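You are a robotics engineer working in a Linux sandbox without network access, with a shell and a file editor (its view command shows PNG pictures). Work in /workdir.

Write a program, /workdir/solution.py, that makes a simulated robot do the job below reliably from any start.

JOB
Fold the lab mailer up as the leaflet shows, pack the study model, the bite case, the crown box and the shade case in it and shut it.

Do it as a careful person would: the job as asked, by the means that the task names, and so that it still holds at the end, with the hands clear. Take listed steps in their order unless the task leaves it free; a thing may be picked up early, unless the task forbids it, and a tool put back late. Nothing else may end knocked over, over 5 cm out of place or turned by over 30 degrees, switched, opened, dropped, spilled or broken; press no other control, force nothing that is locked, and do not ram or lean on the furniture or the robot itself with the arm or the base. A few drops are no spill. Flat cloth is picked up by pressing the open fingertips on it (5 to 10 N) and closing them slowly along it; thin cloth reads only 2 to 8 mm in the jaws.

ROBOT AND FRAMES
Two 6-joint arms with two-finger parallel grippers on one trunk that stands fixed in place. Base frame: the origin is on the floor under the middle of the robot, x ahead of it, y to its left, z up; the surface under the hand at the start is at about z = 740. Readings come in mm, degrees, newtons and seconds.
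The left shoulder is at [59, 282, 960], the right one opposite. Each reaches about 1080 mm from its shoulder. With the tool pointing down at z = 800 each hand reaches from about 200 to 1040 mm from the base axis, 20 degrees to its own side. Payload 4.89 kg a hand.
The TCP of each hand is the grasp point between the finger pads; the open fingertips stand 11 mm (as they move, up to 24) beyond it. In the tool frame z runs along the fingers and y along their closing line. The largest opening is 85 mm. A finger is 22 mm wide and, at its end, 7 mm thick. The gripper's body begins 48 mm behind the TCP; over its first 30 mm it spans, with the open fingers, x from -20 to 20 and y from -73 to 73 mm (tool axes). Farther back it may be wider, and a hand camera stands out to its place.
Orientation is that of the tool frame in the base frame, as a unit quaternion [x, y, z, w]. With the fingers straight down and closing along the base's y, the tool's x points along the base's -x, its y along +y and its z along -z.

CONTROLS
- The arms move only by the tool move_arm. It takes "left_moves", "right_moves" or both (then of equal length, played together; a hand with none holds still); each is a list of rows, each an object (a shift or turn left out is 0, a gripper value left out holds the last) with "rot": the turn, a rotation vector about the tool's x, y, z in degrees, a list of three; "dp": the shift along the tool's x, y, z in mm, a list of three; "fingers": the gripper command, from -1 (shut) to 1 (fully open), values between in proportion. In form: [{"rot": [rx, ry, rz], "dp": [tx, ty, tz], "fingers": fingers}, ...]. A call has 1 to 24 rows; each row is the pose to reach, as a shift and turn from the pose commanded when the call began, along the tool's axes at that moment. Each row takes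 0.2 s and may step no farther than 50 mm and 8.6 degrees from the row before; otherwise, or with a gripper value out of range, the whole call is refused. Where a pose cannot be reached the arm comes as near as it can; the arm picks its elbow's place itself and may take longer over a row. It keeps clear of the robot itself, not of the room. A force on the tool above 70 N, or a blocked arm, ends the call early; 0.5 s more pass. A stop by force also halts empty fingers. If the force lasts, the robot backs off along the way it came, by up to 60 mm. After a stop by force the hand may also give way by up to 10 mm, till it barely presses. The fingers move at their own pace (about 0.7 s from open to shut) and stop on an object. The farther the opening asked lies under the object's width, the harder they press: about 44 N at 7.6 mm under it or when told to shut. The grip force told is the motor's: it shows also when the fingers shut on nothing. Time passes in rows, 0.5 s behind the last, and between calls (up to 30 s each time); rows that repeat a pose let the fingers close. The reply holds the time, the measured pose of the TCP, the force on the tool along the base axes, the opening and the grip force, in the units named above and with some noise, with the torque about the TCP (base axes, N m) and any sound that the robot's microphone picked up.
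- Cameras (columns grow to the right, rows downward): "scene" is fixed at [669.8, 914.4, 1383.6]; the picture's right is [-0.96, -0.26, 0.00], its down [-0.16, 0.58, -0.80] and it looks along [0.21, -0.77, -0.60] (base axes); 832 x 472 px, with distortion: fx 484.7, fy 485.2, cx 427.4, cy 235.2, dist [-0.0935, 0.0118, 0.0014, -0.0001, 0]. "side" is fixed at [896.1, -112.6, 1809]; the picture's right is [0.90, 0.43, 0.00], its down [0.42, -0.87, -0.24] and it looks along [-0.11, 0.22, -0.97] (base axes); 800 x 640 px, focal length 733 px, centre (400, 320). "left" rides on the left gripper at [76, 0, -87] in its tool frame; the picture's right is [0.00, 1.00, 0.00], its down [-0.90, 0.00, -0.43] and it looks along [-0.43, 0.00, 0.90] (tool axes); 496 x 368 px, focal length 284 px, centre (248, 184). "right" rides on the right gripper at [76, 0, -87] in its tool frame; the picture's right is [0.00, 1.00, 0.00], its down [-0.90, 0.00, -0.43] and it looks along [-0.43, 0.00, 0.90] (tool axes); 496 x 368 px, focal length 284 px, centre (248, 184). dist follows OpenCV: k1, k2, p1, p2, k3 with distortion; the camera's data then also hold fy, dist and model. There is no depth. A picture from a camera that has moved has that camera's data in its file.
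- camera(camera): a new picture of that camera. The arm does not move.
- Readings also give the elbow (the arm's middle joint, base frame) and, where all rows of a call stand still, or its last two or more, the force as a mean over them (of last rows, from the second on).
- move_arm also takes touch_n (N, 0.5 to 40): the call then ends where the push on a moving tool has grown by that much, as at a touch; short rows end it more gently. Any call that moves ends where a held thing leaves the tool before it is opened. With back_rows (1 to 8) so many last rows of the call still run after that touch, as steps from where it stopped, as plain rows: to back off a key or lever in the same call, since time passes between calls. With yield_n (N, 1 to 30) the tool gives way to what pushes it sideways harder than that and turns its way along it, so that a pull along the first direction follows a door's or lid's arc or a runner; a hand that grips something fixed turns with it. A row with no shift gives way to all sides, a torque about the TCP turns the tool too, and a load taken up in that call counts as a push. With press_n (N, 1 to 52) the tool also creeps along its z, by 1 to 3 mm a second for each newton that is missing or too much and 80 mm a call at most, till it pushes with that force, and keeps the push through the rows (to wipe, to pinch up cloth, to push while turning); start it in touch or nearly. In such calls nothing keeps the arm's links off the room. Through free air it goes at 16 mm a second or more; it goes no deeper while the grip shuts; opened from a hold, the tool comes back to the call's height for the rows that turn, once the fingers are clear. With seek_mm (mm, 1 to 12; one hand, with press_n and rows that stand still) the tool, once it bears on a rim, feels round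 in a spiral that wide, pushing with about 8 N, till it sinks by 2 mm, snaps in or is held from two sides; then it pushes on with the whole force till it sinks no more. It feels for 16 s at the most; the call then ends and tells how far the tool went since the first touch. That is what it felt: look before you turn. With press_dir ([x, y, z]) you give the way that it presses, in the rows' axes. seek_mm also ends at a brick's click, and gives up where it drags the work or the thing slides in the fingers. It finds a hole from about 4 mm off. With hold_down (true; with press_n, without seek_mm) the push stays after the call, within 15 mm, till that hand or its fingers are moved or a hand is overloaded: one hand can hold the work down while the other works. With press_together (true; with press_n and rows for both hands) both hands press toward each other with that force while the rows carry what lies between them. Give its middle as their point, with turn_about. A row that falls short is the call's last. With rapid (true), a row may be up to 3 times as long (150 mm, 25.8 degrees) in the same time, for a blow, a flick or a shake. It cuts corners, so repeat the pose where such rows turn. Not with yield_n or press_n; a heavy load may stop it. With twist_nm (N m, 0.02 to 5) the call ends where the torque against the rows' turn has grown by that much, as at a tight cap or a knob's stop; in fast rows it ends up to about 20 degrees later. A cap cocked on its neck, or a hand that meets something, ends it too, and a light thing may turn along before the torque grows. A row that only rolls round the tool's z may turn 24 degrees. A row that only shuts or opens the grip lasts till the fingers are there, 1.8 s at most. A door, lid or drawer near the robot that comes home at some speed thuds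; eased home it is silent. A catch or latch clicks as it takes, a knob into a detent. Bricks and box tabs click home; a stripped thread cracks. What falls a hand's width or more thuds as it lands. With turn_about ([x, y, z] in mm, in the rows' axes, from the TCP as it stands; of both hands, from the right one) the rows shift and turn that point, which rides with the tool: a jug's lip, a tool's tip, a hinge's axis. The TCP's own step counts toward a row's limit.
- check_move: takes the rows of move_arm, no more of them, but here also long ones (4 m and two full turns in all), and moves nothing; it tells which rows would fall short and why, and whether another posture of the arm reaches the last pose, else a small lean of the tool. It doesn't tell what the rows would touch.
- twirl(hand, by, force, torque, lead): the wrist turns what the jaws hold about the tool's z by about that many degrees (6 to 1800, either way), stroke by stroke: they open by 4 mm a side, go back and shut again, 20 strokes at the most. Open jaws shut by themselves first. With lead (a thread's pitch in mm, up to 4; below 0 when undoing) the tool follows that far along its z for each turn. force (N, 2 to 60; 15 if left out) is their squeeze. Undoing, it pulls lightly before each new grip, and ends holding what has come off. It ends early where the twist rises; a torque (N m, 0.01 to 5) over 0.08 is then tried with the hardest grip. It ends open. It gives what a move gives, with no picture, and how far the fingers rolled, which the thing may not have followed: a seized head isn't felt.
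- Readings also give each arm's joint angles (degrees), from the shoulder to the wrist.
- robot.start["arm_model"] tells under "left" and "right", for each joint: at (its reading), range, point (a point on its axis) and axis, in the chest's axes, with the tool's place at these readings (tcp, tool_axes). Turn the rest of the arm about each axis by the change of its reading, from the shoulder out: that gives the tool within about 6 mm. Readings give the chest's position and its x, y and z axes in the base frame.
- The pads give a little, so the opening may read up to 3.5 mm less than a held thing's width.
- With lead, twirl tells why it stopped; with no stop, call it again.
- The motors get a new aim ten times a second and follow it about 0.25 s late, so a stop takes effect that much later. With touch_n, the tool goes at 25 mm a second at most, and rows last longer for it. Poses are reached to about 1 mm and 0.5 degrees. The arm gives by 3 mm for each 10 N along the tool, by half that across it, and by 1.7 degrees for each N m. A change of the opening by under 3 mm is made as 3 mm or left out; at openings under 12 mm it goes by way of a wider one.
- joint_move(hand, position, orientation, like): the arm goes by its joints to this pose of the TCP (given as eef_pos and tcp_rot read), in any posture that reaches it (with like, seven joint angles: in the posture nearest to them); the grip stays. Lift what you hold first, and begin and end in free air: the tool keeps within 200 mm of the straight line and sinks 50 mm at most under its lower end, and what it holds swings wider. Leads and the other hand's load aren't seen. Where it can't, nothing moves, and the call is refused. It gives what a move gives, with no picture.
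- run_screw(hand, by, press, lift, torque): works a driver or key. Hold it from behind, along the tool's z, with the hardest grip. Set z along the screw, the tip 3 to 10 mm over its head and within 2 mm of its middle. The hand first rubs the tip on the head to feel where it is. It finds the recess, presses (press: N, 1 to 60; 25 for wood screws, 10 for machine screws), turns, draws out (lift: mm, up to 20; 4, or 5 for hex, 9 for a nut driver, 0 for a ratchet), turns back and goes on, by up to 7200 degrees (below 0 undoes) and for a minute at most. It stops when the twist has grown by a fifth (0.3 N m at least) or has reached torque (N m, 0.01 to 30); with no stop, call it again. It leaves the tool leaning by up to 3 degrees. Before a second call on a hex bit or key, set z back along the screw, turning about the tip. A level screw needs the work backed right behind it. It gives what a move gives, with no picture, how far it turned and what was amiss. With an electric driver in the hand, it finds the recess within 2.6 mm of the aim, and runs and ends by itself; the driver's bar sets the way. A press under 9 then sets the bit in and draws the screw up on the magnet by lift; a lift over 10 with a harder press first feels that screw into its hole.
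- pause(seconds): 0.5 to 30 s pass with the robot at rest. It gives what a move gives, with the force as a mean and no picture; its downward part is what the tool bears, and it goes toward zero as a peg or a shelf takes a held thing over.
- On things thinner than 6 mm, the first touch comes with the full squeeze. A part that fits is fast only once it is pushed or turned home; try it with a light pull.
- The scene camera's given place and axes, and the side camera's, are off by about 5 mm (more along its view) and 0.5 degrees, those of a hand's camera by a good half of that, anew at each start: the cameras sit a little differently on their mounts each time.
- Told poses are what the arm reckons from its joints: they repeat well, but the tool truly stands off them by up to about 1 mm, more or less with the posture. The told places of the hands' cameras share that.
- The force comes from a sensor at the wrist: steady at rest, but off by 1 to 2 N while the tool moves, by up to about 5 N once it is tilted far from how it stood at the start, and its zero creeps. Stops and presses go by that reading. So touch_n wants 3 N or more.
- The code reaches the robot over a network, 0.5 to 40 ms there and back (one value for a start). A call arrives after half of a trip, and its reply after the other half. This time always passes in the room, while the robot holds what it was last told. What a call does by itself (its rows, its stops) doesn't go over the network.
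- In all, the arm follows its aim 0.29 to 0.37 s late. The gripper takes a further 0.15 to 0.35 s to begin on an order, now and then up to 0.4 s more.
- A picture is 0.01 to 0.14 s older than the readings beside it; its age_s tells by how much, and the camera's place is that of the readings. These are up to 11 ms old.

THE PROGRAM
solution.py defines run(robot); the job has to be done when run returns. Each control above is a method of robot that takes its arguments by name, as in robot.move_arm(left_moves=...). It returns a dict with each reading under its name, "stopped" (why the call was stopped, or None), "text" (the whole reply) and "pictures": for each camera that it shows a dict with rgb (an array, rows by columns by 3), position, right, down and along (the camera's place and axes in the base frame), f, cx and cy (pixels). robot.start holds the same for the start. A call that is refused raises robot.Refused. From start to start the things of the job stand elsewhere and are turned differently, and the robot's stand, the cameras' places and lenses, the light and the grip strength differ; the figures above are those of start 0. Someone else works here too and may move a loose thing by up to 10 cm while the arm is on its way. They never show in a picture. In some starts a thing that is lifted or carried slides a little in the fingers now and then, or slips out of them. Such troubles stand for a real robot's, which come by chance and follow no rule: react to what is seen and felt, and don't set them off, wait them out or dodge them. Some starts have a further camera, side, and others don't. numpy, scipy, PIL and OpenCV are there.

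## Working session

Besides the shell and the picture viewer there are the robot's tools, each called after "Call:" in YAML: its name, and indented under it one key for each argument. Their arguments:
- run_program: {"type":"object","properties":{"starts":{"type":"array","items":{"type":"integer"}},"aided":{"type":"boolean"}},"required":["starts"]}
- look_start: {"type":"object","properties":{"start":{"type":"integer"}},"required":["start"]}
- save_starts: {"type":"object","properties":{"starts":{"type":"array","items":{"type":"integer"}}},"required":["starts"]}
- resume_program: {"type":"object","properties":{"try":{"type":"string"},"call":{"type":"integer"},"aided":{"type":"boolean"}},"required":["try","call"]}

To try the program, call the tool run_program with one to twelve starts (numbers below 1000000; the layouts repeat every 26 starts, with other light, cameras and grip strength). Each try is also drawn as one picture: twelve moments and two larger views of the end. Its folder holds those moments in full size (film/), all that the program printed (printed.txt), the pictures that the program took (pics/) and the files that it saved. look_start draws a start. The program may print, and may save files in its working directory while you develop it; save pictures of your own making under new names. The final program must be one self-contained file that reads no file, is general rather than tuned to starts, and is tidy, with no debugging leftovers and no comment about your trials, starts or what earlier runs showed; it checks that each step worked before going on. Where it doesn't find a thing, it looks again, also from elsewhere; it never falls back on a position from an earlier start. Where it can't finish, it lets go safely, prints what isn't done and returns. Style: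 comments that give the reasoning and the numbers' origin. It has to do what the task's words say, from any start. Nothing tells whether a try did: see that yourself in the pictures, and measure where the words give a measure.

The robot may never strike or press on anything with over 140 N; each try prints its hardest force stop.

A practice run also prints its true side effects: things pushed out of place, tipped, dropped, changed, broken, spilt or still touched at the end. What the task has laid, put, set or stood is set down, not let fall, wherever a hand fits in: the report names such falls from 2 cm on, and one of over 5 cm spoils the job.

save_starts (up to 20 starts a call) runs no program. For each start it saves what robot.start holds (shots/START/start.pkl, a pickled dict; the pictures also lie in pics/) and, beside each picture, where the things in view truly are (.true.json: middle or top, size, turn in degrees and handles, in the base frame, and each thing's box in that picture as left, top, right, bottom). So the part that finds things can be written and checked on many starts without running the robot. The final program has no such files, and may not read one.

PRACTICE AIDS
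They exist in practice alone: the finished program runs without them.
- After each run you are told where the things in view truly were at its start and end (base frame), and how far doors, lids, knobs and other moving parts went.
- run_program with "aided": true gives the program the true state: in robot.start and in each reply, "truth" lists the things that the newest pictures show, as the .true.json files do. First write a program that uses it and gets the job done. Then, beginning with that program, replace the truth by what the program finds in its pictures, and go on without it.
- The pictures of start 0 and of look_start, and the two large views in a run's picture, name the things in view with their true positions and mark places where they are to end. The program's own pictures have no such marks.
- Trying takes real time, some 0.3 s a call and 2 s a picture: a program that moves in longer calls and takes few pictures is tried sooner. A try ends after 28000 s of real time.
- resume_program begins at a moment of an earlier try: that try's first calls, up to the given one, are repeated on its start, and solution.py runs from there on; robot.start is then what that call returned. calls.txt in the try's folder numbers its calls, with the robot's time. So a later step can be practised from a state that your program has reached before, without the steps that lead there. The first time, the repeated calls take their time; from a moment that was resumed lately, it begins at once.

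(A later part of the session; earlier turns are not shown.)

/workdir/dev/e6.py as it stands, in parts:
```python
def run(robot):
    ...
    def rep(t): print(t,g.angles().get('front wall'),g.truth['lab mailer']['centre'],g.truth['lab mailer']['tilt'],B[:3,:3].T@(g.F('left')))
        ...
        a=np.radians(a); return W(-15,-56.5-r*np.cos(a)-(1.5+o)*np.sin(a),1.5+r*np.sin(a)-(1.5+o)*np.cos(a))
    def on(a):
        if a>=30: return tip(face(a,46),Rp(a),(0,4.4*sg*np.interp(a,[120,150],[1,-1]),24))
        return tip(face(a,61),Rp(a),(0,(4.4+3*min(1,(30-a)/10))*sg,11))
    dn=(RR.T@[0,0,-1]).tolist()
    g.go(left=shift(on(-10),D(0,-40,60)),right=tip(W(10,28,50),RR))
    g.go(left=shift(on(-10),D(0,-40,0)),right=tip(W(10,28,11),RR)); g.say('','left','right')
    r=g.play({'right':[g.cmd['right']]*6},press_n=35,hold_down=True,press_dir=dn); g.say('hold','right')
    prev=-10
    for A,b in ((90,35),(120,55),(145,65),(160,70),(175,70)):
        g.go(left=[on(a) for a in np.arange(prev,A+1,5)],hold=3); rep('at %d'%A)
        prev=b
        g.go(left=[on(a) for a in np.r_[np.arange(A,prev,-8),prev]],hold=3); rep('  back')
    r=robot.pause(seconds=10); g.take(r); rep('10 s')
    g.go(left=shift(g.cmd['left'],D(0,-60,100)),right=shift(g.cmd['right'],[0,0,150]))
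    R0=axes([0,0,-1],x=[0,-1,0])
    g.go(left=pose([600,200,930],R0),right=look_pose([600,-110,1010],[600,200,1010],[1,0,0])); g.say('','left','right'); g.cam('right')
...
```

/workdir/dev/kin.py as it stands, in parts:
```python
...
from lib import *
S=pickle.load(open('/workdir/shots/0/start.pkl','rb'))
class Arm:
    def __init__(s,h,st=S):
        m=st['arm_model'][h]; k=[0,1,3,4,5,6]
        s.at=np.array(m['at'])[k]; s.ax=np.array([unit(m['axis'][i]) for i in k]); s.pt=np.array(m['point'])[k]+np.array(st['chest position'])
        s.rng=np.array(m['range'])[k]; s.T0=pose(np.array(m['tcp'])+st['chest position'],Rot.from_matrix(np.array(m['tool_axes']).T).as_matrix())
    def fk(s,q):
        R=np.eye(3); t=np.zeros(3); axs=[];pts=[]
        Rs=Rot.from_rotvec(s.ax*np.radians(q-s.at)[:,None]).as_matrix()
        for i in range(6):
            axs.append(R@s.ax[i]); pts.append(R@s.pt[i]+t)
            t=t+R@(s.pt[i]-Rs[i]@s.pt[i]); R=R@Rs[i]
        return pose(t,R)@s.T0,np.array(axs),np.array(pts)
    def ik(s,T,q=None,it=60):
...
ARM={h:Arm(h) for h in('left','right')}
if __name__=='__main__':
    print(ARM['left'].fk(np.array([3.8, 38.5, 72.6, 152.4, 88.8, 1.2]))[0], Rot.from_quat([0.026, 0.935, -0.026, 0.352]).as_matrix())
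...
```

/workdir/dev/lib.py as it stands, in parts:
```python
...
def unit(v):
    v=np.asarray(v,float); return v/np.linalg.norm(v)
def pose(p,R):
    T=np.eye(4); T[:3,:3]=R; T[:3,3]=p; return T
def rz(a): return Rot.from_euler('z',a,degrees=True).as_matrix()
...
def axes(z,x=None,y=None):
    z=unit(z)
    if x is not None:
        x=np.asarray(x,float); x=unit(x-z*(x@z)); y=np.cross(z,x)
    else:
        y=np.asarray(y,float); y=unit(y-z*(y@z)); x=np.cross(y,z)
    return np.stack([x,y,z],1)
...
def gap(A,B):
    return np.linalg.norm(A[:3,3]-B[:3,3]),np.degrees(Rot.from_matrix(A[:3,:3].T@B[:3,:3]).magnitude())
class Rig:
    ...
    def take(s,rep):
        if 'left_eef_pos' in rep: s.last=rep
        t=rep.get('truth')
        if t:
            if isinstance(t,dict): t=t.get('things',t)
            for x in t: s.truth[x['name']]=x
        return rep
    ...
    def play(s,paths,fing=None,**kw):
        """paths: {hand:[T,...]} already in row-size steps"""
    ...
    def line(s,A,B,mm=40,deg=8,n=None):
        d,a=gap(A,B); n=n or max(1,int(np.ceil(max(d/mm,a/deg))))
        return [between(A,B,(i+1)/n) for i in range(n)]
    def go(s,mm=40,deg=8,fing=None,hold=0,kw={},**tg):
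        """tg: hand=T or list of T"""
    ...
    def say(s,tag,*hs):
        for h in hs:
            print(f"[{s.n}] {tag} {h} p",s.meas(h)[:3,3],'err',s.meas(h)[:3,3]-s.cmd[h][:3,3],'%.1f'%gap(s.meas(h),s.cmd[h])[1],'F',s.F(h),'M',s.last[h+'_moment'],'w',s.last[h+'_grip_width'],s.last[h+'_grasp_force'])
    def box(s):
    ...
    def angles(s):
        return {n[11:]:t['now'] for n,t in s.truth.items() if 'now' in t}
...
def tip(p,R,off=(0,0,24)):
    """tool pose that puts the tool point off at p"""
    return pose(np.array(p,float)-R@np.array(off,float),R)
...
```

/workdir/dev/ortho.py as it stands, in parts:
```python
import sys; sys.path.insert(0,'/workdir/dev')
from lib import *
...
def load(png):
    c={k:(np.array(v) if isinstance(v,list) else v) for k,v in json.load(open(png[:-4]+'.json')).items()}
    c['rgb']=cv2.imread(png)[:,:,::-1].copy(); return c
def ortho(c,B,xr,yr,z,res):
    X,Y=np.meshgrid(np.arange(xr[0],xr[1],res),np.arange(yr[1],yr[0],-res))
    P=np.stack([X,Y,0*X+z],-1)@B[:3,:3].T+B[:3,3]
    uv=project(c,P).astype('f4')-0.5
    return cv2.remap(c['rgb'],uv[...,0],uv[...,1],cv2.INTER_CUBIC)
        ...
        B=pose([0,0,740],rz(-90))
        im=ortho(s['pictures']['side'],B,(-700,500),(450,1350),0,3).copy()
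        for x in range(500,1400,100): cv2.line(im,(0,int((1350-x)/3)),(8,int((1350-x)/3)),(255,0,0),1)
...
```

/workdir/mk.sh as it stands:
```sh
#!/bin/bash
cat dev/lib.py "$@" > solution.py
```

View /workdir/v/a.png

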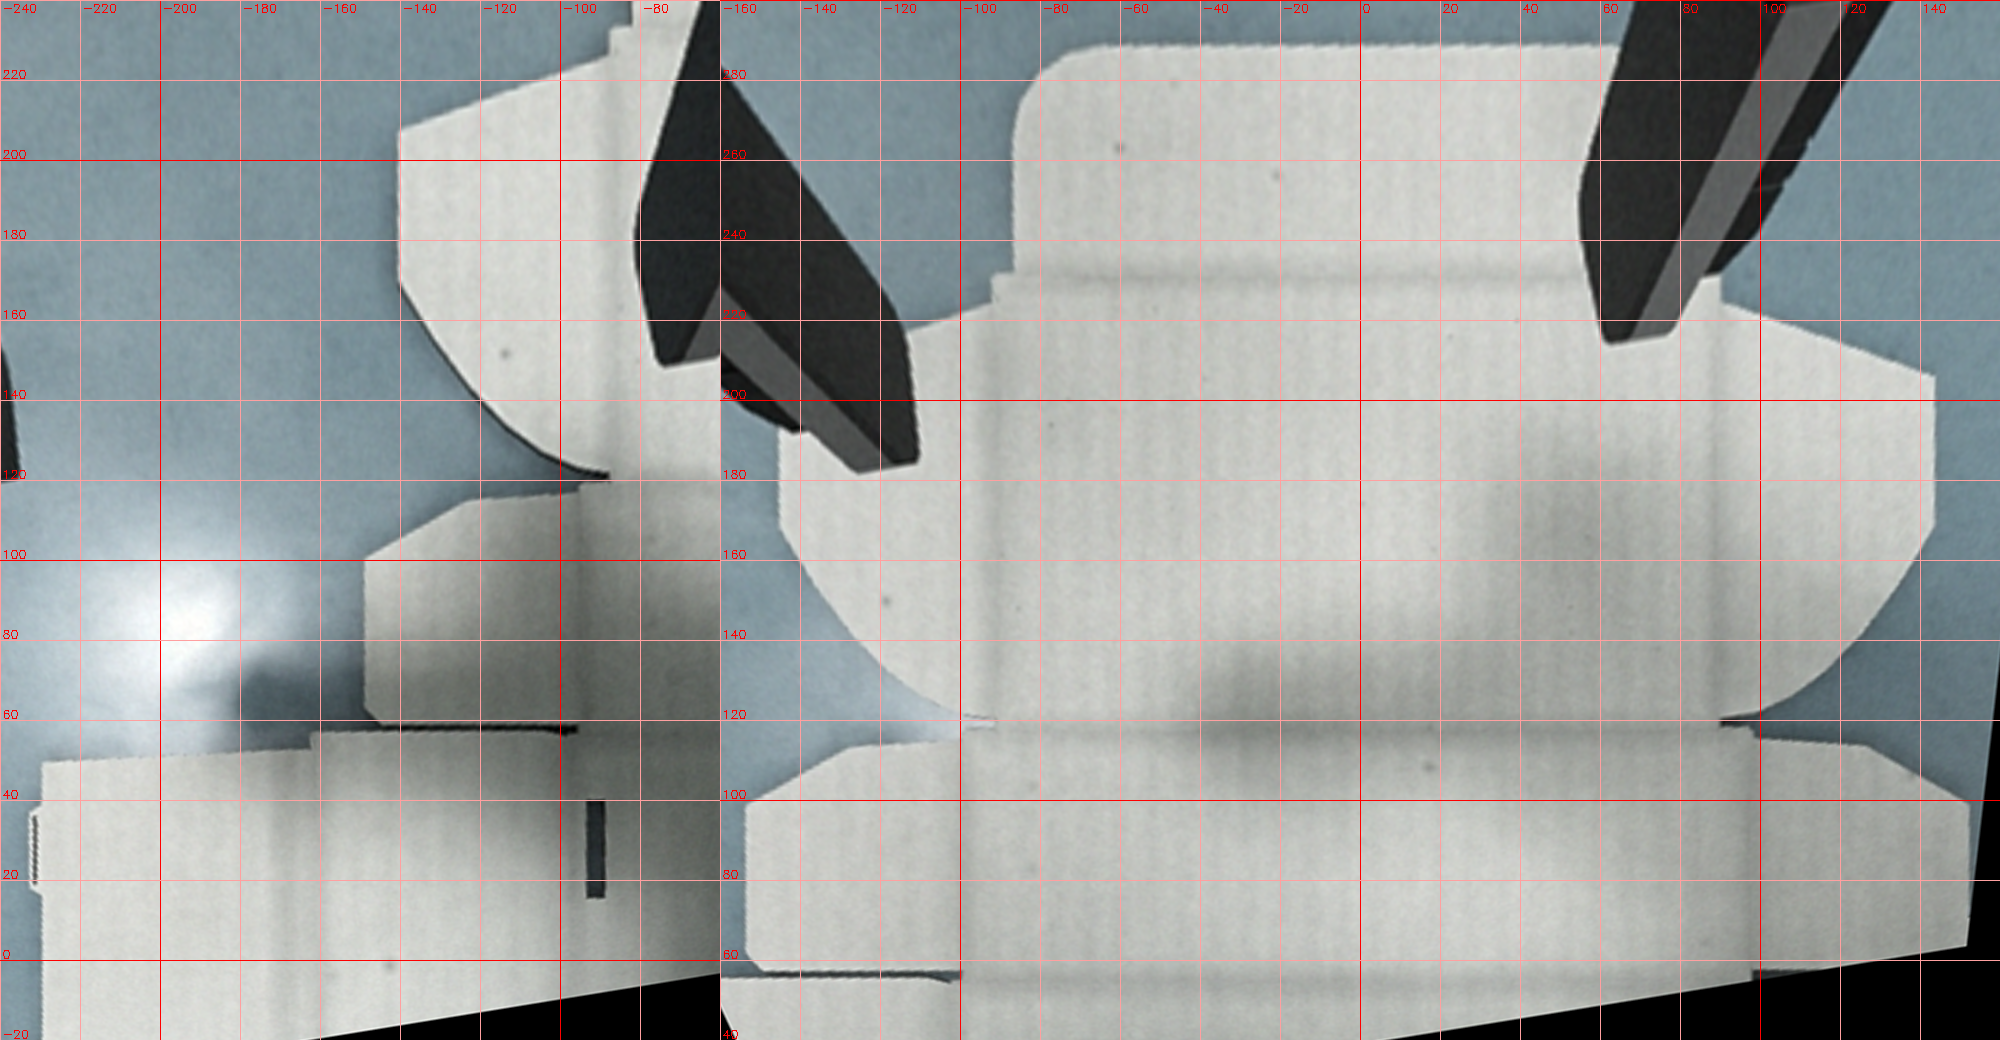

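View /workdir/v/b.png

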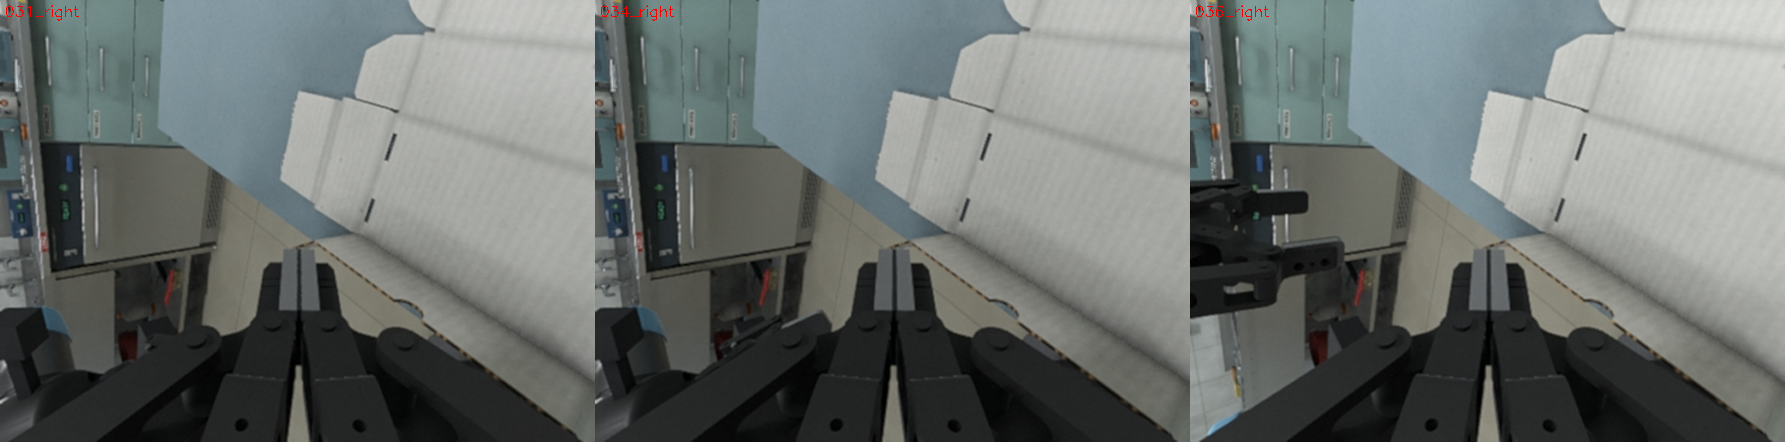

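```bash
cd /workdir; cat > dev/o3.py <<'E'
import sys; sys.path.insert(0,'/workdir/dev')
from ortho import *
R0=axes([0,0,-1],x=[-1,0,0])
def view(png,T,plane,off,xr,yr,res=0.3):
    c=load(png)
    M=axes([1,0,0],x=[0,1,0]) if plane=='x' else axes([0,-1,0],x=[1,0,0])
    B=T@pose([0,0,0],M)
    im=ortho(c,B,xr,yr,off,res)[:,:,::-1].copy()
    im=(255*(im/255.)**0.5).astype('u1')
    for x in range(-240,241,20):
        u=int((x-xr[0])/res); cv2.line(im,(u,0),(u,2000),(0,0,255) if x%100==0 else (160,160,255),1); cv2.putText(im,str(x),(u+2,12),0,0.4,(0,0,255))
    for y in range(-400,301,20):
        v=int((yr[1]-y)/res); cv2.line(im,(0,v),(2000,v),(0,0,255) if y%100==0 else (160,160,255),1); cv2.putText(im,str(y),(2,v-2),0,0.4,(0,0,255))
    return im
ims=[view('runs/005_start23/pics/074_right.png',tip([700,110,900],rz(90)@R0),'x',11,(-90,90),(-130,40)),
     view('runs/005_start23/pics/072_right.png',tip([700,110,900],rz(90)@R0),'x',11,(-90,90),(-130,40)),
     view('runs/005_start23/pics/070_right.png',tip([700,150,900],R0),'y',30,(-110,110),(-130,40))]
cv2.imwrite('v/a.png',np.hstack(ims))
# start 3, pictures of the whole hand: its pose is the commanded one with the tracked offset
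import json
print(open('runs/003_start3/printed.txt').read()[-400:])
s=pickle.load(open('shots/0/start.pkl','rb'))
c=s['pictures']['scene']; T=pose(s['left_eef_pos'],Rot.from_quat(s['left_tcp_rot']).as_matrix())
B=T@pose([0,0,0],axes([0,-1,0],x=[1,0,0])); res=0.5; xr=(-140,200); yr=(-340,40)
im=ortho(c,B,xr,yr,0,res)[:,:,::-1].copy(); im=(255*(im/255.)**0.5).astype('u1')
for x in range(-240,241,20):
    u=int((x-xr[0])/res); cv2.line(im,(u,0),(u,2000),(0,0,255) if x%100==0 else (160,160,255),1); cv2.putText(im,str(x),(u+2,12),0,0.35,(0,0,255))
for y in range(-400,301,20):
    v=int((yr[1]-y)/res); cv2.line(im,(0,v),(2000,v),(0,0,255) if y%100==0 else (160,160,255),1); cv2.putText(im,str(y),(2,v-2),0,0.4,(0,0,255))
cv2.imwrite('v/b.png',im)
E
python3 dev/o3.py
```

```text
0 F [ 0.1  0.7 -0.2] M [-0.11, 0.02, -0.01] w 85.2 0.0
[9] l left p [836.2 213.7 818.2] err [ 68.7   2.5 -10.5] 19.0 F [-0.3 -0.2  0. ] M [0.06, -0.05, -0.01] w 85.2 0.0
[11] l left p [920.5 197.4 846.2] err [-63.7  24.4  17.5] 19.0 F [-0.3  0.4 -0.3] M [-0.04, -0.04, 0.0] w 85.2 0.0
[14] r right p [ 700.5   33.8 1020.9] err [ 0.5  0.3 -0.4] 0.1 F [-1.4 -0.8  1. ] M [0.0, -0.18, -0.05] w 85.2 0.1
```

View /workdir/v/a.png

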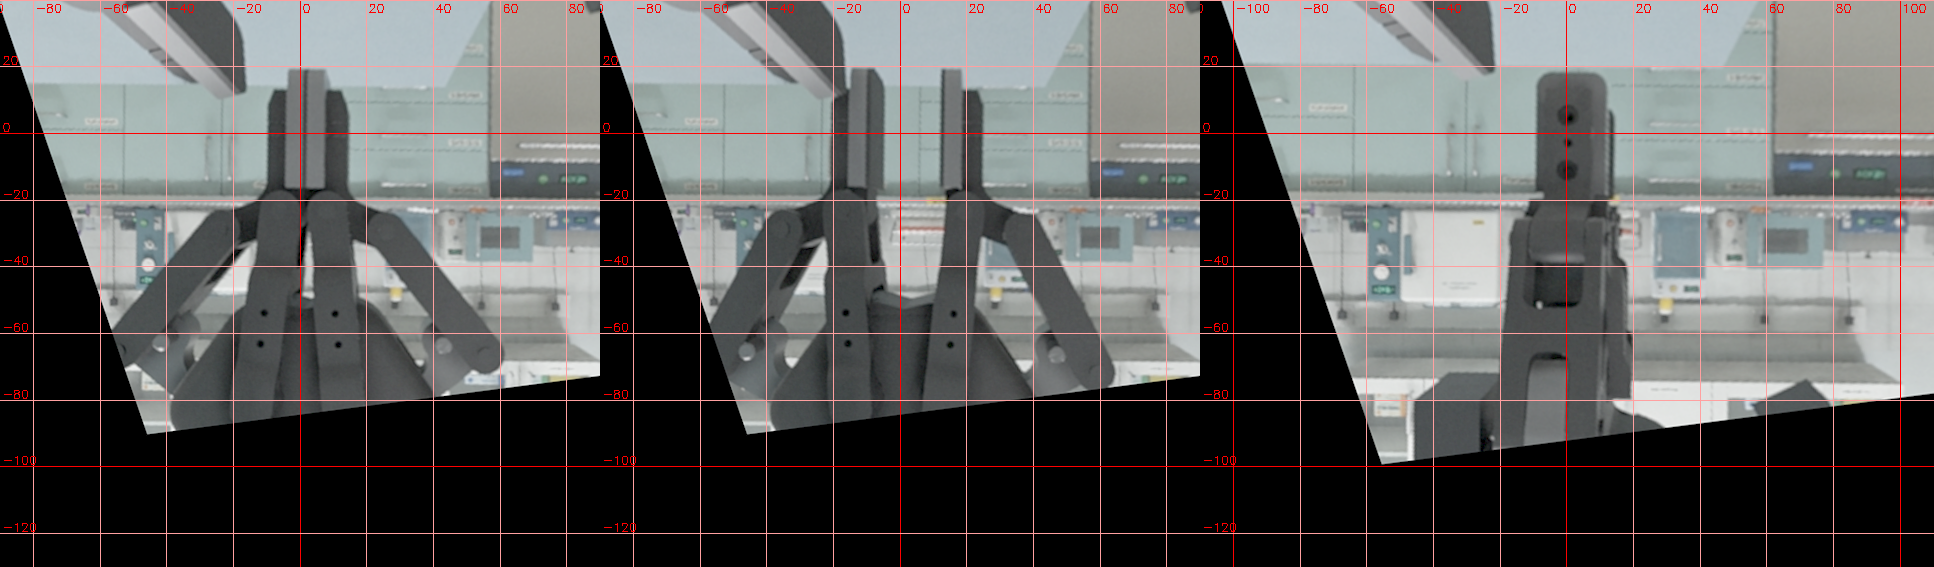

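View /workdir/v/b.png

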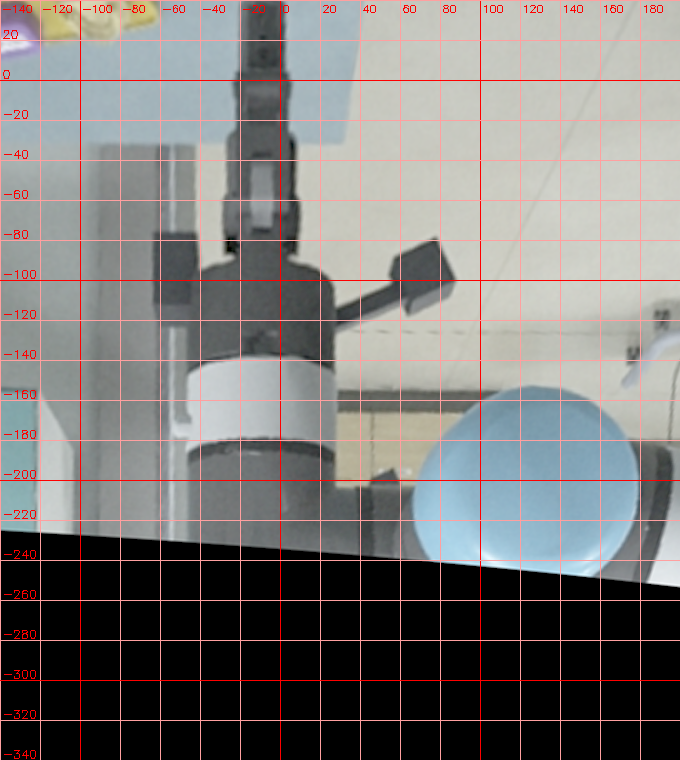

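```bash
cd /workdir; python3 - <<'E'
s=open('dev/e6.py').read()
s=s[:s.index("    prev=-10")]+'''    def cyc(a0,A,b,wait,tag):
        g.go(left=[on(a) for a in np.r_[np.arange(a0,A,8),A]],hold=2); rep(tag+' at')
        if wait: g.take(robot.pause(seconds=wait)); rep('   held')
        g.go(left=[on(a) for a in np.r_[np.arange(A,b,-12),b]],hold=1); rep('   back')
    cyc(-10,125,55,0,'1'); cyc(55,125,55,0,'2'); cyc(55,125,55,0,'3'); cyc(55,125,55,10,'10s'); cyc(55,125,55,30,'30s')
    g.take(robot.pause(seconds=8)); rep('rest')
    cyc(55,135,60,0,'135'); print(g.angles())
    cyc(60,143,60,0,'143'); print(g.angles())
'''
open('dev/e7.py','w').write(s)
E
./mk.sh dev/e7.py
```

```text
(no output)
```

Call:
resume_program:
  try: "011_start23"
  call: 4
  aided: true

```text
start 23: the program ran to its end; ended at 109 s after 20 calls; force stops 0; side effects: lab mailer is still touched; picture: runs/014_start23/film.png
truly, at the start (base frame, mm): lab mailer middle [737.0, 18.0, 741.0], turned -109.0 degrees; study model middle [789.0, -324.0, 759.0], turned -22.0 degrees; lab mailer inside top [741.0, 17.0, 743.0], turned -109.0 degrees; bite case middle [868.0, -357.0, 758.0], turned -22.0 degrees; crown box middle [816.0, -250.0, 756.0], turned -22.0 degrees; shade case middle [896.0, -287.0, 755.0], turned -22.0 degrees; lab mailer front wall middle [655.0, 46.0, 741.0], turned to 0.0 degrees (shut 90.0, open 0.0); lab mailer left front ear middle [695.0, 159.0, 741.0], turned to -0.0 degrees (shut 90.0, open 0.0); lab mailer right front ear middle [618.0, -68.0, 741.0], turned to -0.0 degrees (shut 90.0, open 0.0); lab mailer left outer wall middle [779.0, 140.0, 741.0], turned to -0.0 degrees (shut 90.0, open 0.0); lab mailer right inner wall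 middle [675.0, -168.0, 741.0], turned to 0.0 degrees (shut 90.0, open 0.0); lab mailer left wall top middle [789.0, 172.0, 741.0], turned to 0.0 degrees (shut 90.0, open 0.0); lab mailer left inner wall middle [800.0, 204.0, 741.0], turned to 0.0 degrees (shut 90.0, open 0.0); lab mailer right outer wall middle [696.0, -104.0, 741.0], turned to -0.0 degrees (shut 90.0, open 0.0); lab mailer right wall top middle [685.0, -136.0, 741.0], turned to 0.0 degrees (shut 90.0, open 0.0); lab mailer back wall middle [820.0, -10.0, 741.0], turned to -0.0 degrees (shut 90.0, open 0.0)
truly, at the end (base frame, mm): lab mailer middle [666.0, 16.0, 741.0], turned -90.0 degrees; study model middle [789.0, -324.0, 759.0], turned -22.0 degrees; lab mailer inside top [670.0, 16.0, 743.0], turned -90.0 degrees; bite case middle [868.0, -357.0, 758.0], turned -22.0 degrees; crown box middle [816.0, -250.0, 756.0], turned -22.0 degrees; shade case middle [896.0, -287.0, 755.0], turned -22.0 degrees; lab mailer front wall middle [603.0, 16.0, 771.0], turned to 78.8 degrees (shut 90.0, open 0.0); lab mailer back wall middle [753.0, 16.0, 742.0], turned to 0.0 degrees (shut 90.0, open 0.0); lab mailer right back ear middle [751.0, -104.0, 742.0], turned to 0.0 degrees (shut 90.0, open 0.0); lab mailer left front ear middle [603.0, 136.0, 770.0], turned to -0.9 degrees (shut 90.0, open 0.0); lab mailer right outer wall middle [665.0, -113.0, 742.0], turned to 0.0 degrees (shut 90.0, open 0.0); lab mailer lid middle [838.0, 16.0, 742.0], turned to -0.0 degrees (shut 90.0, open 0.0); lab mailer right front ear middle [603.0, -104.0, 770.0], turned to -0.9 degrees (shut 90.0, open 0.0); lab mailer right wall top middle [665.0, -147.0, 742.0], turned to 0.0 degrees (shut 90.0, open 0.0); lab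 mailer left back ear middle [751.0, 136.0, 742.0], turned to 0.0 degrees (shut 90.0, open 0.0); lab mailer left outer wall middle [666.0, 145.0, 742.0], turned to 0.0 degrees (shut 90.0, open 0.0)
truly, parts that move: lab mailer front wall turns from 90 (shut) to 0 (open) degrees: 0 at the start, 0 to 139 on the way, 78.8 at the end; lab mailer left front ear turns from 90 (shut) to 0 (open) degrees: -0 at the start, -8.2 to -0 on the way, -0.9 at the end; lab mailer right front ear turns from 90 (shut) to 0 (open) degrees: -0 at the start, -8.2 to -0 on the way, -0.9 at the end; lab mailer left outer wall turns from 90 (shut) to 0 (open) degrees: -0 at the start, -0 to 0.3 on the way, 0 at the end; lab mailer right inner wall turns from 90 (shut) to 0 (open) degrees: 0 at the start, 0 to 0 on the way, 0 at the end; lab mailer left wall top turns from 90 (shut) to 0 (open) degrees: 0 at the start, 0 to 0.1 on the way, 0.1 at the end; lab mailer left inner wall turns from 90 (shut) to 0 (open) degrees: 0 at the start, 0 to 0 on the way, 0 at the end; lab mailer right outer wall turns from 90 (shut) to 0 (open) degrees: -0 at the start, -0 to 0.3 on the way, 0 at the end
[2]  left p [494.5  30.9 729. ] err [ 0.  -0.1  0.5] 0.3 F [ 1.3  2.  -2.6] M [-0.18, -0.24, -0.31] w 0.0 20.6
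[2]  right p [701.2  -4.9 769.7] err [-1.   0.3  0.1] 0.4 F [0.3 1.5 1.3] M [-0.23, -0.04, 0.13] w 0.0 18.1
[3] hold right p [701.5  -5.1 767.1] err [0. 0. 0.] 0.0 F [-10.4  -1.2  34.6] M [0.01, 0.22, 0.19] w 0.0 18.3
1 at 122.0 [664.0, 16.0, 741.0] 0 [-1.1 -2.8 -2.8]
   back 62.7 [664.0, 16.0, 741.0] 0 [-2.   1.5 -2.6]
2 at 124.1 [664.0, 16.0, 741.0] 0 [-1.5 -2.9 -2.3]
   back 67.0 [664.0, 16.0, 741.0] 0 [-2.   1.6 -2.9]
3 at 123.8 [664.0, 16.0, 741.0] 0 [-1.3 -1.9 -2.4]
   back 69.2 [664.0, 16.0, 741.0] 0 [-1.6  1.7 -2.9]
10s at 123.6 [664.0, 16.0, 741.0] 0 [-1.5 -2.  -2.4]
   held 123.2 [665.0, 16.0, 741.0] 0 [-1.  -1.3 -1.9]
   back 72.7 [665.0, 16.0, 741.0] 0 [-1.9  1.8 -2.8]
30s at 124.3 [665.0, 16.0, 741.0] 0 [-1.5 -2.1 -2.4]
   held 123.7 [665.0, 16.0, 741.0] 0 [-1.1 -1.2 -1.8]
   back 73.4 [665.0, 16.0, 741.0] 0 [-1.9  1.9 -2.8]
rest 73.4 [665.0, 16.0, 741.0] 0 [-1.8  1.8 -2.9]
135 at 133.0 [665.0, 16.0, 741.0] 0 [ 0.2 -2.5 -2. ]
   back 75.8 [665.0, 16.0, 741.0] 0 [-2.   1.6 -2.6]
{'right back ear': 0.0, 'left back ear': 0.0, 'left wall top': 0.1, 'right wall top': 0.0, 'left outer wall': 0.1, 'right outer wall': 0.1, 'left inner wall': 0.0, 'right inner wall': 0.0, 'right lid wing': 0.0, 'left lid wing': 0.0, 'back wall': 0.0, 'front wall': 75.8, 'left front ear': -0.1, 'lid': -0.0, 'right front ear': -0.1}
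143 at 139.0 [665.0, 16.0, 741.0] 0 [-1.3 -7.3 -0.3]
   back 78.8 [666.0, 16.0, 741.0] 0 [-2.   1.5 -2.8]
{'right back ear': 0.0, 'left back ear': 0.0, 'left wall top': 0.1, 'right wall top': 0.0, 'left outer wall': 0.0, 'right outer wall': 0.0, 'left inner wall': 0.0, 'right inner wall': 0.0, 'right lid wing': 0.0, 'left lid wing': 0.0, 'back wall': 0.0, 'front wall': 78.8, 'left front ear': -0.9, 'lid': -0.0, 'right front ear': -0.9}
```

```bash
cd /workdir
cat > dev/replica.py <<'E'
"""Own rough model of the card and the two hands, with the robot's interface."""
import sys; sys.path.insert(0,'/workdir/dev')
from kin import *
import mujoco, json
from collections import defaultdict
TH=1.4
def rect(x0,x1,y0,y1): return [(x0,y0),(x1,y0),(x1,y1),(x0,y1)]
def panels():
    P={'base':(None,(0,0),None,rect(-98.3,98.3,-56.5,56.5),0),
       'front wall':('base',(0,-56.5),(-1,0),rect(-95,95,-117.4,-56.5),190),
       'back wall':('base',(0,56.5),(1,0),rect(-95,95,56.5,117.4),190),
       'lid':('back wall',(0,117.4),(1,0),rect(-87,87,117.4,227),174),
       'tuck flap':('lid',(0,227),(1,0),[(-82.5,227),(82.5,227),(82.5,262),(79,274),(71,281),(60,283),(-60,283),(-71,281),(-79,274),(-82.5,262)],165)}
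    ear=[(95,58.5),(144,58.5),(148.5,62.5),(148.5,99.5),(122.5,114),(95,116)]
    wing=[(87,120),(100,122),(110,128),(120,139),(130,152),(139.5,168),(139.5,204),(87,222)]
    for n,s in(('left',-1),('right',1)):
        m=lambda p,t=1:[(s*x,t*y) for x,y in p]
        P[n+' front ear']=('front wall',(95*s,0),(0,-s),m(ear,-1),57)
        P[n+' back ear']=('back wall',(95*s,0),(0,-s),m(ear),57)
        P[n+' lid wing']=('lid',(87*s,0),(0,-s),m(wing),102)
        P[n+' outer wall']=('base',(98.3*s,0),(0,-s),m(rect(98.3,159.3,-56.5,56.5)),113)
        P[n+' wall top']=(n+' outer wall',(159.3*s,0),(0,-s),m(rect(159.3,166.1,-52.5,52.5)),105)
        P[n+' inner wall']=(n+' wall top',(166.1*s,0),(0,-s),m([(166.1,-52.5),(225.3,-49.5),(225.3,49.5),(166.1,52.5)]),105)
    return P
PAN=panels()
def prism(yz,xr): return [(x,y,z) for y,z in yz for x in xr]
def bar(a,b,r,xr):
    return prism([(p[0]+r*np.cos(t),p[1]+r*np.sin(t)) for p in(a,b) for t in np.arange(8)*np.pi/4],xr)
def build(B,edge,items):
    meshes=[]
    def geom(name,v,o=(0,0,0),extra=''):
        v=(np.array(v,float)-o)/1000; k=len(meshes)
        meshes.append(f'<mesh name="m{k}" vertex="{" ".join("%.6f"%x for x in v.ravel())}"/>')
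        return f'<geom name="{name}" type="mesh" mesh="m{k}" {extra}/>'
    f=lambda v:' '.join('%.6f'%(x/1000) for x in v)
    def body(n):
        par,piv,ax,poly,L=PAN[n]; o=np.array([*piv,0.])
        s=geom(n,[(x,y,z) for x,y in poly for z in(-TH,TH)],o,'density="165" friction="0.45" priority="1"')
        s+=''.join(body(c) for c in PAN if PAN[c][0]==n)
        if par is None:
            q=Rot.from_matrix(B[:3,:3]).as_quat()
            return f'<body name="{n}" pos="{f(B[:3,3]+[0,0,TH])}" quat="{q[3]} {q[0]} {q[1]} {q[2]}"><joint type="free" armature="1e-5"/>{s}</body>'
        return f'<body name="{n}" pos="{f(o-[*PAN[par][1],0])}"><joint name="{n}" axis="{ax[0]} {ax[1]} 0" stiffness="1" damping="{L*3e-5}" armature="3e-5" range="-170 178"/>{s}</body>'
    hands='';eq='';act=''
    for i,h in enumerate(('left','right')):
        ct=f'contype="{2<<i}" conaffinity="{1+(4>>i)}" mass="0.02"'
        s=geom(h+' palm',prism([(18,-48),(-18,-48),(40,-80),(-40,-80),(38,-92),(-38,-92)],(-20,20)),extra=ct)
        s+=f'<geom name="{h} wrist" type="cylinder" size="0.038 0.09" pos="0 0 -0.18" {ct}/><geom name="{h} housing" type="box" size="0.011 0.019 0.02" pos="-0.045 0 -0.094" {ct}/>'
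        s+=f'<geom name="{h} camera" type="box" size="0.014 0.014 0.014" pos="0.081 0 -0.097" euler="0 -25 0" {ct}/><geom name="{h} stalk" type="capsule" size="0.005" fromto="0.035 0 -0.12 0.07 0 -0.103" {ct}/>'
        for sg in(1,-1):
            m=lambda v:[(x,sg*y,z) for x,y,z in v]; n=f'{h} {"+-"[sg<0]}'
            o1=np.array([0,sg*13.2,-77.5]); o2=np.array([0,sg*7.4,-20.3]); o3=np.array([0,sg*30.6,-83.5]); o4=np.array([0,sg*55.5,-63.8])
            J=lambda k:f'<joint name="{n}{k}" axis="{-sg} 0 0" armature="0.002" damping="0.1"/>'
            s+=f'<body pos="{f(o1)}" gravcomp="1">{J("a")}'+geom(n+'link',m(bar((13.2,-77.5),(7.4,-20.3),6,(-17,17))),o1,ct)+f'<body pos="{f(o2-o1)}" gravcomp="1">{J("b")}'
            s+=geom(n+'pad',m(prism([(0,24),(4.4,24),(5,-13),(0,-13)],(-11,11))),o2,ct)+geom(n+'backing',m(prism([(4,23.5),(10,17.5),(12,15.5),(12.5,-17),(4,-17)],(-7.5,7.5))),o2,ct)
            s+=geom(n+'knuckle',m(bar((7.4,-20.3),(25,-26),6,(-10,10))),o2,ct)+'</body></body>'
            s+=f'<body pos="{f(o3)}" gravcomp="1">{J("c")}'+geom(n+'driver',m(bar((30.6,-83.5),(55.5,-63.8),6,(-8,8))),o3,ct)+f'<body pos="{f(o4-o3)}" gravcomp="1">{J("d")}'+geom(n+'coupler',m(bar((55.5,-63.8),(25,-26),6,(-11,11))),o4,ct)+'</body></body>'
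            for k,c in(('a',1),('b',-1),('c',1),('d',0)):
                if n+k!=h+' +a': eq+=f'<joint joint1="{n}{k}" joint2="{h} +a" polycoef="0 {c} 0 0 0" solref="0.003 1" solimp="0.99 0.999 0.001"/>'
        hands+=f'<body name="{h} aim" mocap="true"/><body name="{h}" gravcomp="1"><joint name="{h}" type="free"/><inertial pos="0 0 0" mass="1" diaginertia="0.01 0.01 0.01"/>{s}</body>'
        eq+=f'<weld body1="{h} aim" body2="{h}" solref="-2000 -130" solimp="0.5 0.5 0.001" torquescale="1.5"/>'
        act+=f'<position name="{h}" joint="{h} +a" kp="40" kv="1" forcerange="-2.6 2.6"/>'
    its=''
    for n,(c,sz,yaw) in items.items():
        its+=f'<body name="{n}" pos="{f(c)}" euler="0 0 {yaw}"><freejoint/><geom name="{n}" type="box" size="{f(np.array(sz)/2)}" mass="0.03"/></body>'
    b=body('base')
    return f'''<mujoco><option timestep="0.001" integrator="implicitfast" cone="elliptic" impratio="5"/><default><geom solref="0.003 1" solimp="0.95 0.99 0.001"/></default>
<worldbody><geom name="table" type="box" size="0.4 0.7 0.015" pos="{edge/1000+0.4} 0.25 0.725"/>{b}{its}{hands}</worldbody><asset>{"".join(meshes)}</asset><equality>{eq}</equality><actuator>{act}</actuator></mujoco>'''
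def wq(w):  # link angle for an opening
    a0=np.arctan2(-5.8,57.2); return np.arcsin((w/2-5.8)/57.5)-a0
def segdist(a,b,c,d):
    t=np.linspace(0,1,9)[:,None]; P=a+(b-a)*t; u=d-c
    s=np.clip((P-c)@u/max(u@u,1e-9),0,1)[:,None]; return np.linalg.norm(P-c-s*u,axis=1).min()
def capsules(h,q):
    T,a,p=ARM[h].fk(q); z=T[:3,2]; o=T[:3,3]
    j6=o-242*z; j5=p[4]; j4=p[3]; el=p[2]; n=unit(j4-j5); e5=unit(j5-j6)
    return {'hand':(o-60*z,o-200*z,45),'cam':(T[:3,:3]@[81,0,-97]+o,T[:3,:3]@[40,0,-118]+o,20),'w3':(o-200*z,j6-20*z,45),'w2':(j6,j5+15*e5,45),'w1':(j5,j4+20*n,45),'fore':(j4,el,48),'upper':(el-130*n,p[1],60)}
class Refused(Exception): pass
class Sim:
    Refused=Refused
    def __init__(s,B,edge=590,items={},fat=0.88,start=S):
        s.m=m=mujoco.MjModel.from_xml_string(build(B,edge,items)); s.d=d=mujoco.MjData(m); s.items=items; s.edge=edge
        s.H=[n for n in PAN if n!='base']; s.j=np.array([m.joint(n).id for n in s.H]); s.qa=m.jnt_qposadr[s.j]
        s.My=np.array([PAN[n][4]*1.05e-3 for n in s.H]); s.mx=np.zeros(len(s.H)); s.fat=fat; s.latched=set()
        s.cmd={};s.w={};s.wc={};s.q={};s.log=defaultdict(float); s.frames=[]; s.warn={}; s.n=0
        s.gh=np.array([{'left':0,'right':1}.get(m.body(m.body_rootid[b]).name,-1) for b in m.geom_bodyid]); s.gn=[m.geom(i).name for i in range(m.ngeom)]
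        for h in('left','right'):
            s.q[h]=ARM[h].at.copy(); s.place(h,pose(start[h+'_eef_pos'],Rot.from_quat(start[h+'_tcp_rot']).as_matrix()),85)
        s.crease(); mujoco.mj_forward(m,d); s.start=s.reply(); s.start['arm_model']=S['arm_model']
    def place(s,h,T,w,q=None):
        s.cmd[h]=T; s.w[h]=s.wc[h]=w; s.aim(h,T); a=s.m.joint(h).qposadr[0]; i=int(h=='right')
        s.d.qpos[a:a+3]=s.d.mocap_pos[i]; s.d.qpos[a+3:a+7]=s.d.mocap_quat[i]
        for sg in'+-':
            for k,c in(('a',1),('b',-1),('c',1)): s.d.joint(f'{h} {sg}{k}').qpos=c*wq(w)
        s.d.ctrl[i]=wq(w); s.q[h]=ARM[h].ik(T,s.q[h] if q is None else q)[0]
    def preset(s,**ang):
        for n,(now,mx) in ang.items():
            for i,k in enumerate(s.H):
                if n.replace('_',' ') in k and (n!='lid' or k=='lid'): s.d.qpos[s.qa[i]]=s.m.qpos_spring[s.qa[i]]=np.radians(now); s.mx[i]=mx
        s.crease(); s.wait(0.5); s.start=dict(s.start,**s.reply())
    def aim(s,h,T):
        i=int(h=='right'); s.d.mocap_pos[i]=T[:3,3]/1000; mujoco.mju_mat2Quat(s.d.mocap_quat[i],T[:3,:3].ravel().copy())
    def crease(s):
        th=s.d.qpos[s.qa]; s.mx=np.maximum(s.mx,np.degrees(np.abs(th)))
        D=np.radians(np.clip(4.7+0.44*s.mx,12,68)*np.interp(s.mx,[60,120],[1,s.fat]))
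        s.m.qpos_spring[s.qa]=np.clip(s.m.qpos_spring[s.qa],th-D,th+D); s.m.jnt_stiffness[s.j]=s.My*np.interp(s.mx,[25,55],[1.5,1])/D
        for n in('left','right'):
            k=[s.H.index(n+x) for x in(' outer wall',' wall top',' inner wall')]
            if n not in s.latched and th[k].sum()>4.4:
                p=s.local(n+' inner wall',(225.3*(1 if n=='right' else -1),0,0))
                if abs(p[0])>89.5 and p[2]<4.5: s.latched.add(n); print('   (latched',n,p,')')
            if n in s.latched: s.m.qpos_spring[s.qa[k]]=np.pi/2; s.m.jnt_stiffness[s.j[k]]=8
    def frame(s,n): b=s.d.body(n); return pose(b.xpos*1000,b.xmat.reshape(3,3))
    def local(s,n,p): return (np.linalg.inv(s.frame('base'))@s.frame(n)@np.r_[np.array(p)-[*PAN[n][1],0],1])[:3]
    def forces(s):
        F=np.zeros((2,3)); f=np.zeros(6)
        for i in range(s.d.ncon):
            c=s.d.contact[i]; a,b=s.gh[c.geom1],s.gh[c.geom2]
            if a<0 and b<0: continue
            mujoco.mj_contactForce(s.m,s.d,i,f); w=c.frame.reshape(3,3).T@f[:3]
            if a>=0: F[a]-=w
            if b>=0: F[b]+=w
            g=(c.geom1,c.geom2) if a>=0 else (c.geom2,c.geom1); k=s.gn[g[0]]+' > '+s.gn[g[1]]; s.log[k]=max(s.log[k],f[0])
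        return {'left':F[0],'right':F[1]}
    def tick(s):
        for i,h in enumerate(s.cmd):
            s.w[h]+=np.clip(s.wc[h]-s.w[h],-1.2,1.2); s.d.ctrl[i]=wq(s.w[h])
        mujoco.mj_step(s.m,s.d,10); s.crease()
    def wait(s,t):
        for _ in range(int(t*100)): s.tick()
    def note(s,k,v,lim):
        if v<lim: s.warn[k]=min(s.warn.get(k,1e9),v)
    def reach(s,h,T):
        q,g=ARM[h].ik(T,s.q[h],20); s.q[h]=q
        if g[0]>1 or g[1]>.5: s.note(h+' UNREACHABLE',-max(g),0)
        r=ARM[h].rng
        for i in range(6): s.note(f'{h} joint{i+1} margin',min(q[i]-r[i,0],r[i,1]-q[i]),12 if i==2 else 5)
        s.note(h+' wrist singular',min(abs(q[4]),180-abs(q[4])),12)
    def clear(s):
        C={h:capsules(h,s.q[h]) for h in s.q}
        for k,(a,b,r) in C['left'].items():
            for l,(c,d,t) in C['right'].items(): s.note(f'L {k}/R {l}',segdist(a,b,c,d)-r-t,12)
        for h in C:
            for k,(a,b,r) in C[h].items():
                if k!='hand': s.note(f'{h} {k}/table',min(np.hypot(max(0,p[2]-740),max(0,s.edge-p[0])) for p in(a,b))-r,12)
            for k in('hand','cam'): s.note(f'{h} {k}/own forearm',segdist(*C[h][k][:2],*C[h]['fore'][:2])-C[h][k][2]-48,8)
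    def move_arm(s,left_moves=None,right_moves=None,touch_n=None,press_n=None,press_dir=None,hold_down=False,**kw):
        mv={h:r for h,r in(('left',left_moves),('right',right_moves)) if r}; s.n+=1
        c0={h:s.cmd[h].copy() for h in mv}; n=len(next(iter(mv.values()))); assert n<=24; F0=s.forces(); stop=None
        off={h:np.zeros(3) for h in mv}; prev=dict(c0)
        for i in range(n+(30 if press_n else 0)):
            tg={}
            for h,rows in mv.items():
                r=rows[min(i,n-1)]; tg[h]=c0[h]@pose(r.get('dp',[0,0,0]),Rot.from_rotvec(r.get('rot',[0,0,0]),degrees=True).as_matrix())
                g=gap(tg[h],prev[h])
                if g[0]>50 or g[1]>8.6: raise Refused(str(g))
                if 'fingers' in r: s.wc[h]=(r['fingers']+1)*42.5-(3 if r['fingers']==-1 else 0)
                s.reach(h,tg[h])
            s.clear()
            k=20 if not touch_n else max(20,int(max(gap(tg[h],prev[h])[0] for h in mv)*4))
            dr={h:Rot.from_matrix(prev[h][:3,:3].T@tg[h][:3,:3]).as_rotvec() for h in mv}
            for j in range(k):
                t=(j+1)/k
                for h in mv:
                    s.cmd[h]=pose(prev[h][:3,3]*(1-t)+tg[h][:3,3]*t+off[h],prev[h][:3,:3]@cv2.Rodrigues(dr[h]*t)[0]); s.aim(h,s.cmd[h])
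                s.tick()
                if j%4==3 or touch_n or press_n:
                    F=s.forces()
                    if press_n:
                        for h in mv:
                            u=c0[h][:3,:3]@unit(press_dir or [0,0,1]); off[h]+=u*np.clip(2*(press_n+F[h]@u),-16,16)*.01
                    if touch_n and any(np.linalg.norm(F[h]-F0[h])>touch_n for h in mv): stop='the force on the tool changed by as much as was asked'; break
                    if any(np.linalg.norm(F[h])>70 for h in F): stop='the force on the tool passed its limit'; break
            prev=tg
            if stop or (press_n and i>=n-1 and all(abs(press_n+F[h]@(c0[h][:3,:3]@unit(press_dir or [0,0,1])))<1 for h in mv)): break
        while any(abs(s.w[h]-s.wc[h])>.1 for h in s.w): s.tick()
        s.wait(0.3); return s.reply(stop)
    def pause(s,seconds): s.wait(min(seconds,1)); return s.reply()
    def camera(s,camera): s.n+=1; r=s.reply(); r['pictures']={camera:None}; return r
    def reply(s,stop=None):
        r={'stopped':stop,'text':'','time':s.d.time,'pictures':{},'chest position':S['chest position'],'chest axes':S['chest axes']}; F=s.forces()
        for h in s.cmd:
            T=s.frame(h); r[h+'_eef_pos']=T[:3,3].tolist(); r[h+'_tcp_rot']=Rot.from_matrix(T[:3,:3]).as_quat().tolist(); r[h+'_force']=F[h].tolist(); r[h+'_moment']=[0,0,0]
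            r[h+'_grip_width']=round(2*(57.5*np.sin(s.d.joint(h+' +a').qpos[0]+np.arctan2(-5.8,57.2))+5.8),1); r[h+'_grasp_force']=round(abs(s.d.actuator_force[int(h=='right')])/.06,1)
            r[h+'_joint angles']=np.insert(s.q[h],2,0).tolist()
        T=s.frame('base')
        r['truth']=[{'name':'lab mailer','centre':T[:3,3].round(1).tolist(),'yaw':round(np.degrees(np.arctan2(T[1,0],T[0,0])),1),'tilt':round(np.degrees(np.arccos(min(1,T[2,2]))),1)}]+[{'name':'lab mailer '+n,'now':round(float(np.degrees(s.d.qpos[a])),1)} for n,a in zip(s.H,s.qa)]
        for n,(c,sz,y) in s.items.items():
            T=s.frame(n); r['truth'].append({'name':n,'centre':T[:3,3].tolist(),'size':sz,'yaw':np.degrees(np.arctan2(T[1,0],T[0,0]))})
        return r
    def report(s,tag,view=None):
        T=s.frame('base'); ab=lambda n:''.join(w[0] for w in n.split()).upper() if ' ' in n else n
        print(f'== {tag} t={s.d.time:.0f}',T[:3,3],'yaw %.1f'%np.degrees(np.arctan2(T[1,0],T[0,0])),' '.join(f'{ab(n)}={np.degrees(s.d.qpos[a]):.0f}/{x:.0f}' for n,a,x in zip(s.H,s.qa,s.mx) if x>3))
        L=defaultdict(float)
        for k,v in s.log.items(): k=k.replace('+','').replace('-','').replace('left','L').replace('right','R'); L[k]=max(L[k],v)
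        if L: print('     touch:',', '.join(f'{k} {v:.0f}' for k,v in L.items() if v>.15))
        if s.warn: print('     WARN:',', '.join(f'{k} {v:.0f}' for k,v in s.warn.items()))
        s.log.clear(); s.warn={}
        if view is not None: s.shot(tag,*view)
    def shot(s,tag,az=-60,el=25,dist=520,at=(0,20,60),W=400,H=320):
        Bx=s.frame('base'); yaw=np.degrees(np.arctan2(Bx[1,0],Bx[0,0])); c=Bx[:3,3]+rz(yaw)@at
        u=rz(yaw+az)@[np.cos(np.radians(el)),0,np.sin(np.radians(el))]; eye=c+dist*u
        R=axes(-u,y=[0,0,-1]); X,Y=np.meshgrid(np.arange(W)-W/2,np.arange(H)-H/2)
        V=np.stack([X,Y,0*X+1.25*W],-1).reshape(-1,3); V=(V/np.linalg.norm(V,axis=1)[:,None])@R.T
        gid=np.zeros(W*H,np.int32); D=np.zeros(W*H); N=np.zeros(W*H*3)
        mujoco.mj_multiRay(s.m,s.d,eye/1000,V.ravel(),None,1,-1,gid,D,N,W*H,5)
        col=np.array([(230,150,90) if g==0 else (90,120,240) if g==1 else (150,140,120) if n=='table' else (130,230,130) if 'ear' in n else (120,230,250) if 'wing' in n or 'tuck' in n else (240,170,240) if 'inner' in n or n in s.items else (245,245,245) for g,n in zip(s.gh,s.gn)]+[(60,60,60)])
        im=(col[gid]*(0.55+0.45*np.abs(N.reshape(-1,3)@unit([-.5,.3,.8])))[:,None]).reshape(H,W,3).astype('u1'); G=gid.reshape(H,W)
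        im[(G!=np.roll(G,1,0))|(G!=np.roll(G,1,1))]//=2
        cv2.putText(im,tag,(4,14),0,.5,(255,255,255),1); s.frames.append(im)
    def film(s,cols=4,out='/workdir/v/sim.png'):
        f=list(s.frames)
        while len(f)%cols: f.append(f[0]*0)
        if f: cv2.imwrite(out,np.vstack([np.hstack(f[i:i+cols]) for i in range(0,len(f),cols)]))
if __name__=='__main__':
    import time
    s=Sim(pose([664,16,740],rz(-90)),575); g=Rig(s); t=time.time()
    R=axes([0,0,-1],x=[-1,0,0])
    g.go(left=tip([664,100,760],R),right=tip([664,-50,760],R),fing={'left':-1}); g.play({'left':[g.cmd['left']]*3},press_n=20); g.say('','left','right')
    print(s.d.time,time.time()-t); s.report('t',(-60,25)); s.shot('b',0,10); s.film(2); print(time.time()-t)
E
python3 dev/replica.py
```

```text
[2]  left p [664.  100.  766.6] err [0. 0. 0.] 0.0 F [ 0.1  0.1 19.8] M [0, 0, 0] w -3.1 0.8
[2]  right p [664. -50. 784.] err [-0. -0.  0.] 0.0 F [0. 0. 0.] M [0, 0, 0] w 85.0 0.0
3.9999999999996705 0.568953275680542
== t t=4 [664.   16.  741.5] yaw -90.0 
     touch: L pad > base 3
0.7103025913238525
```

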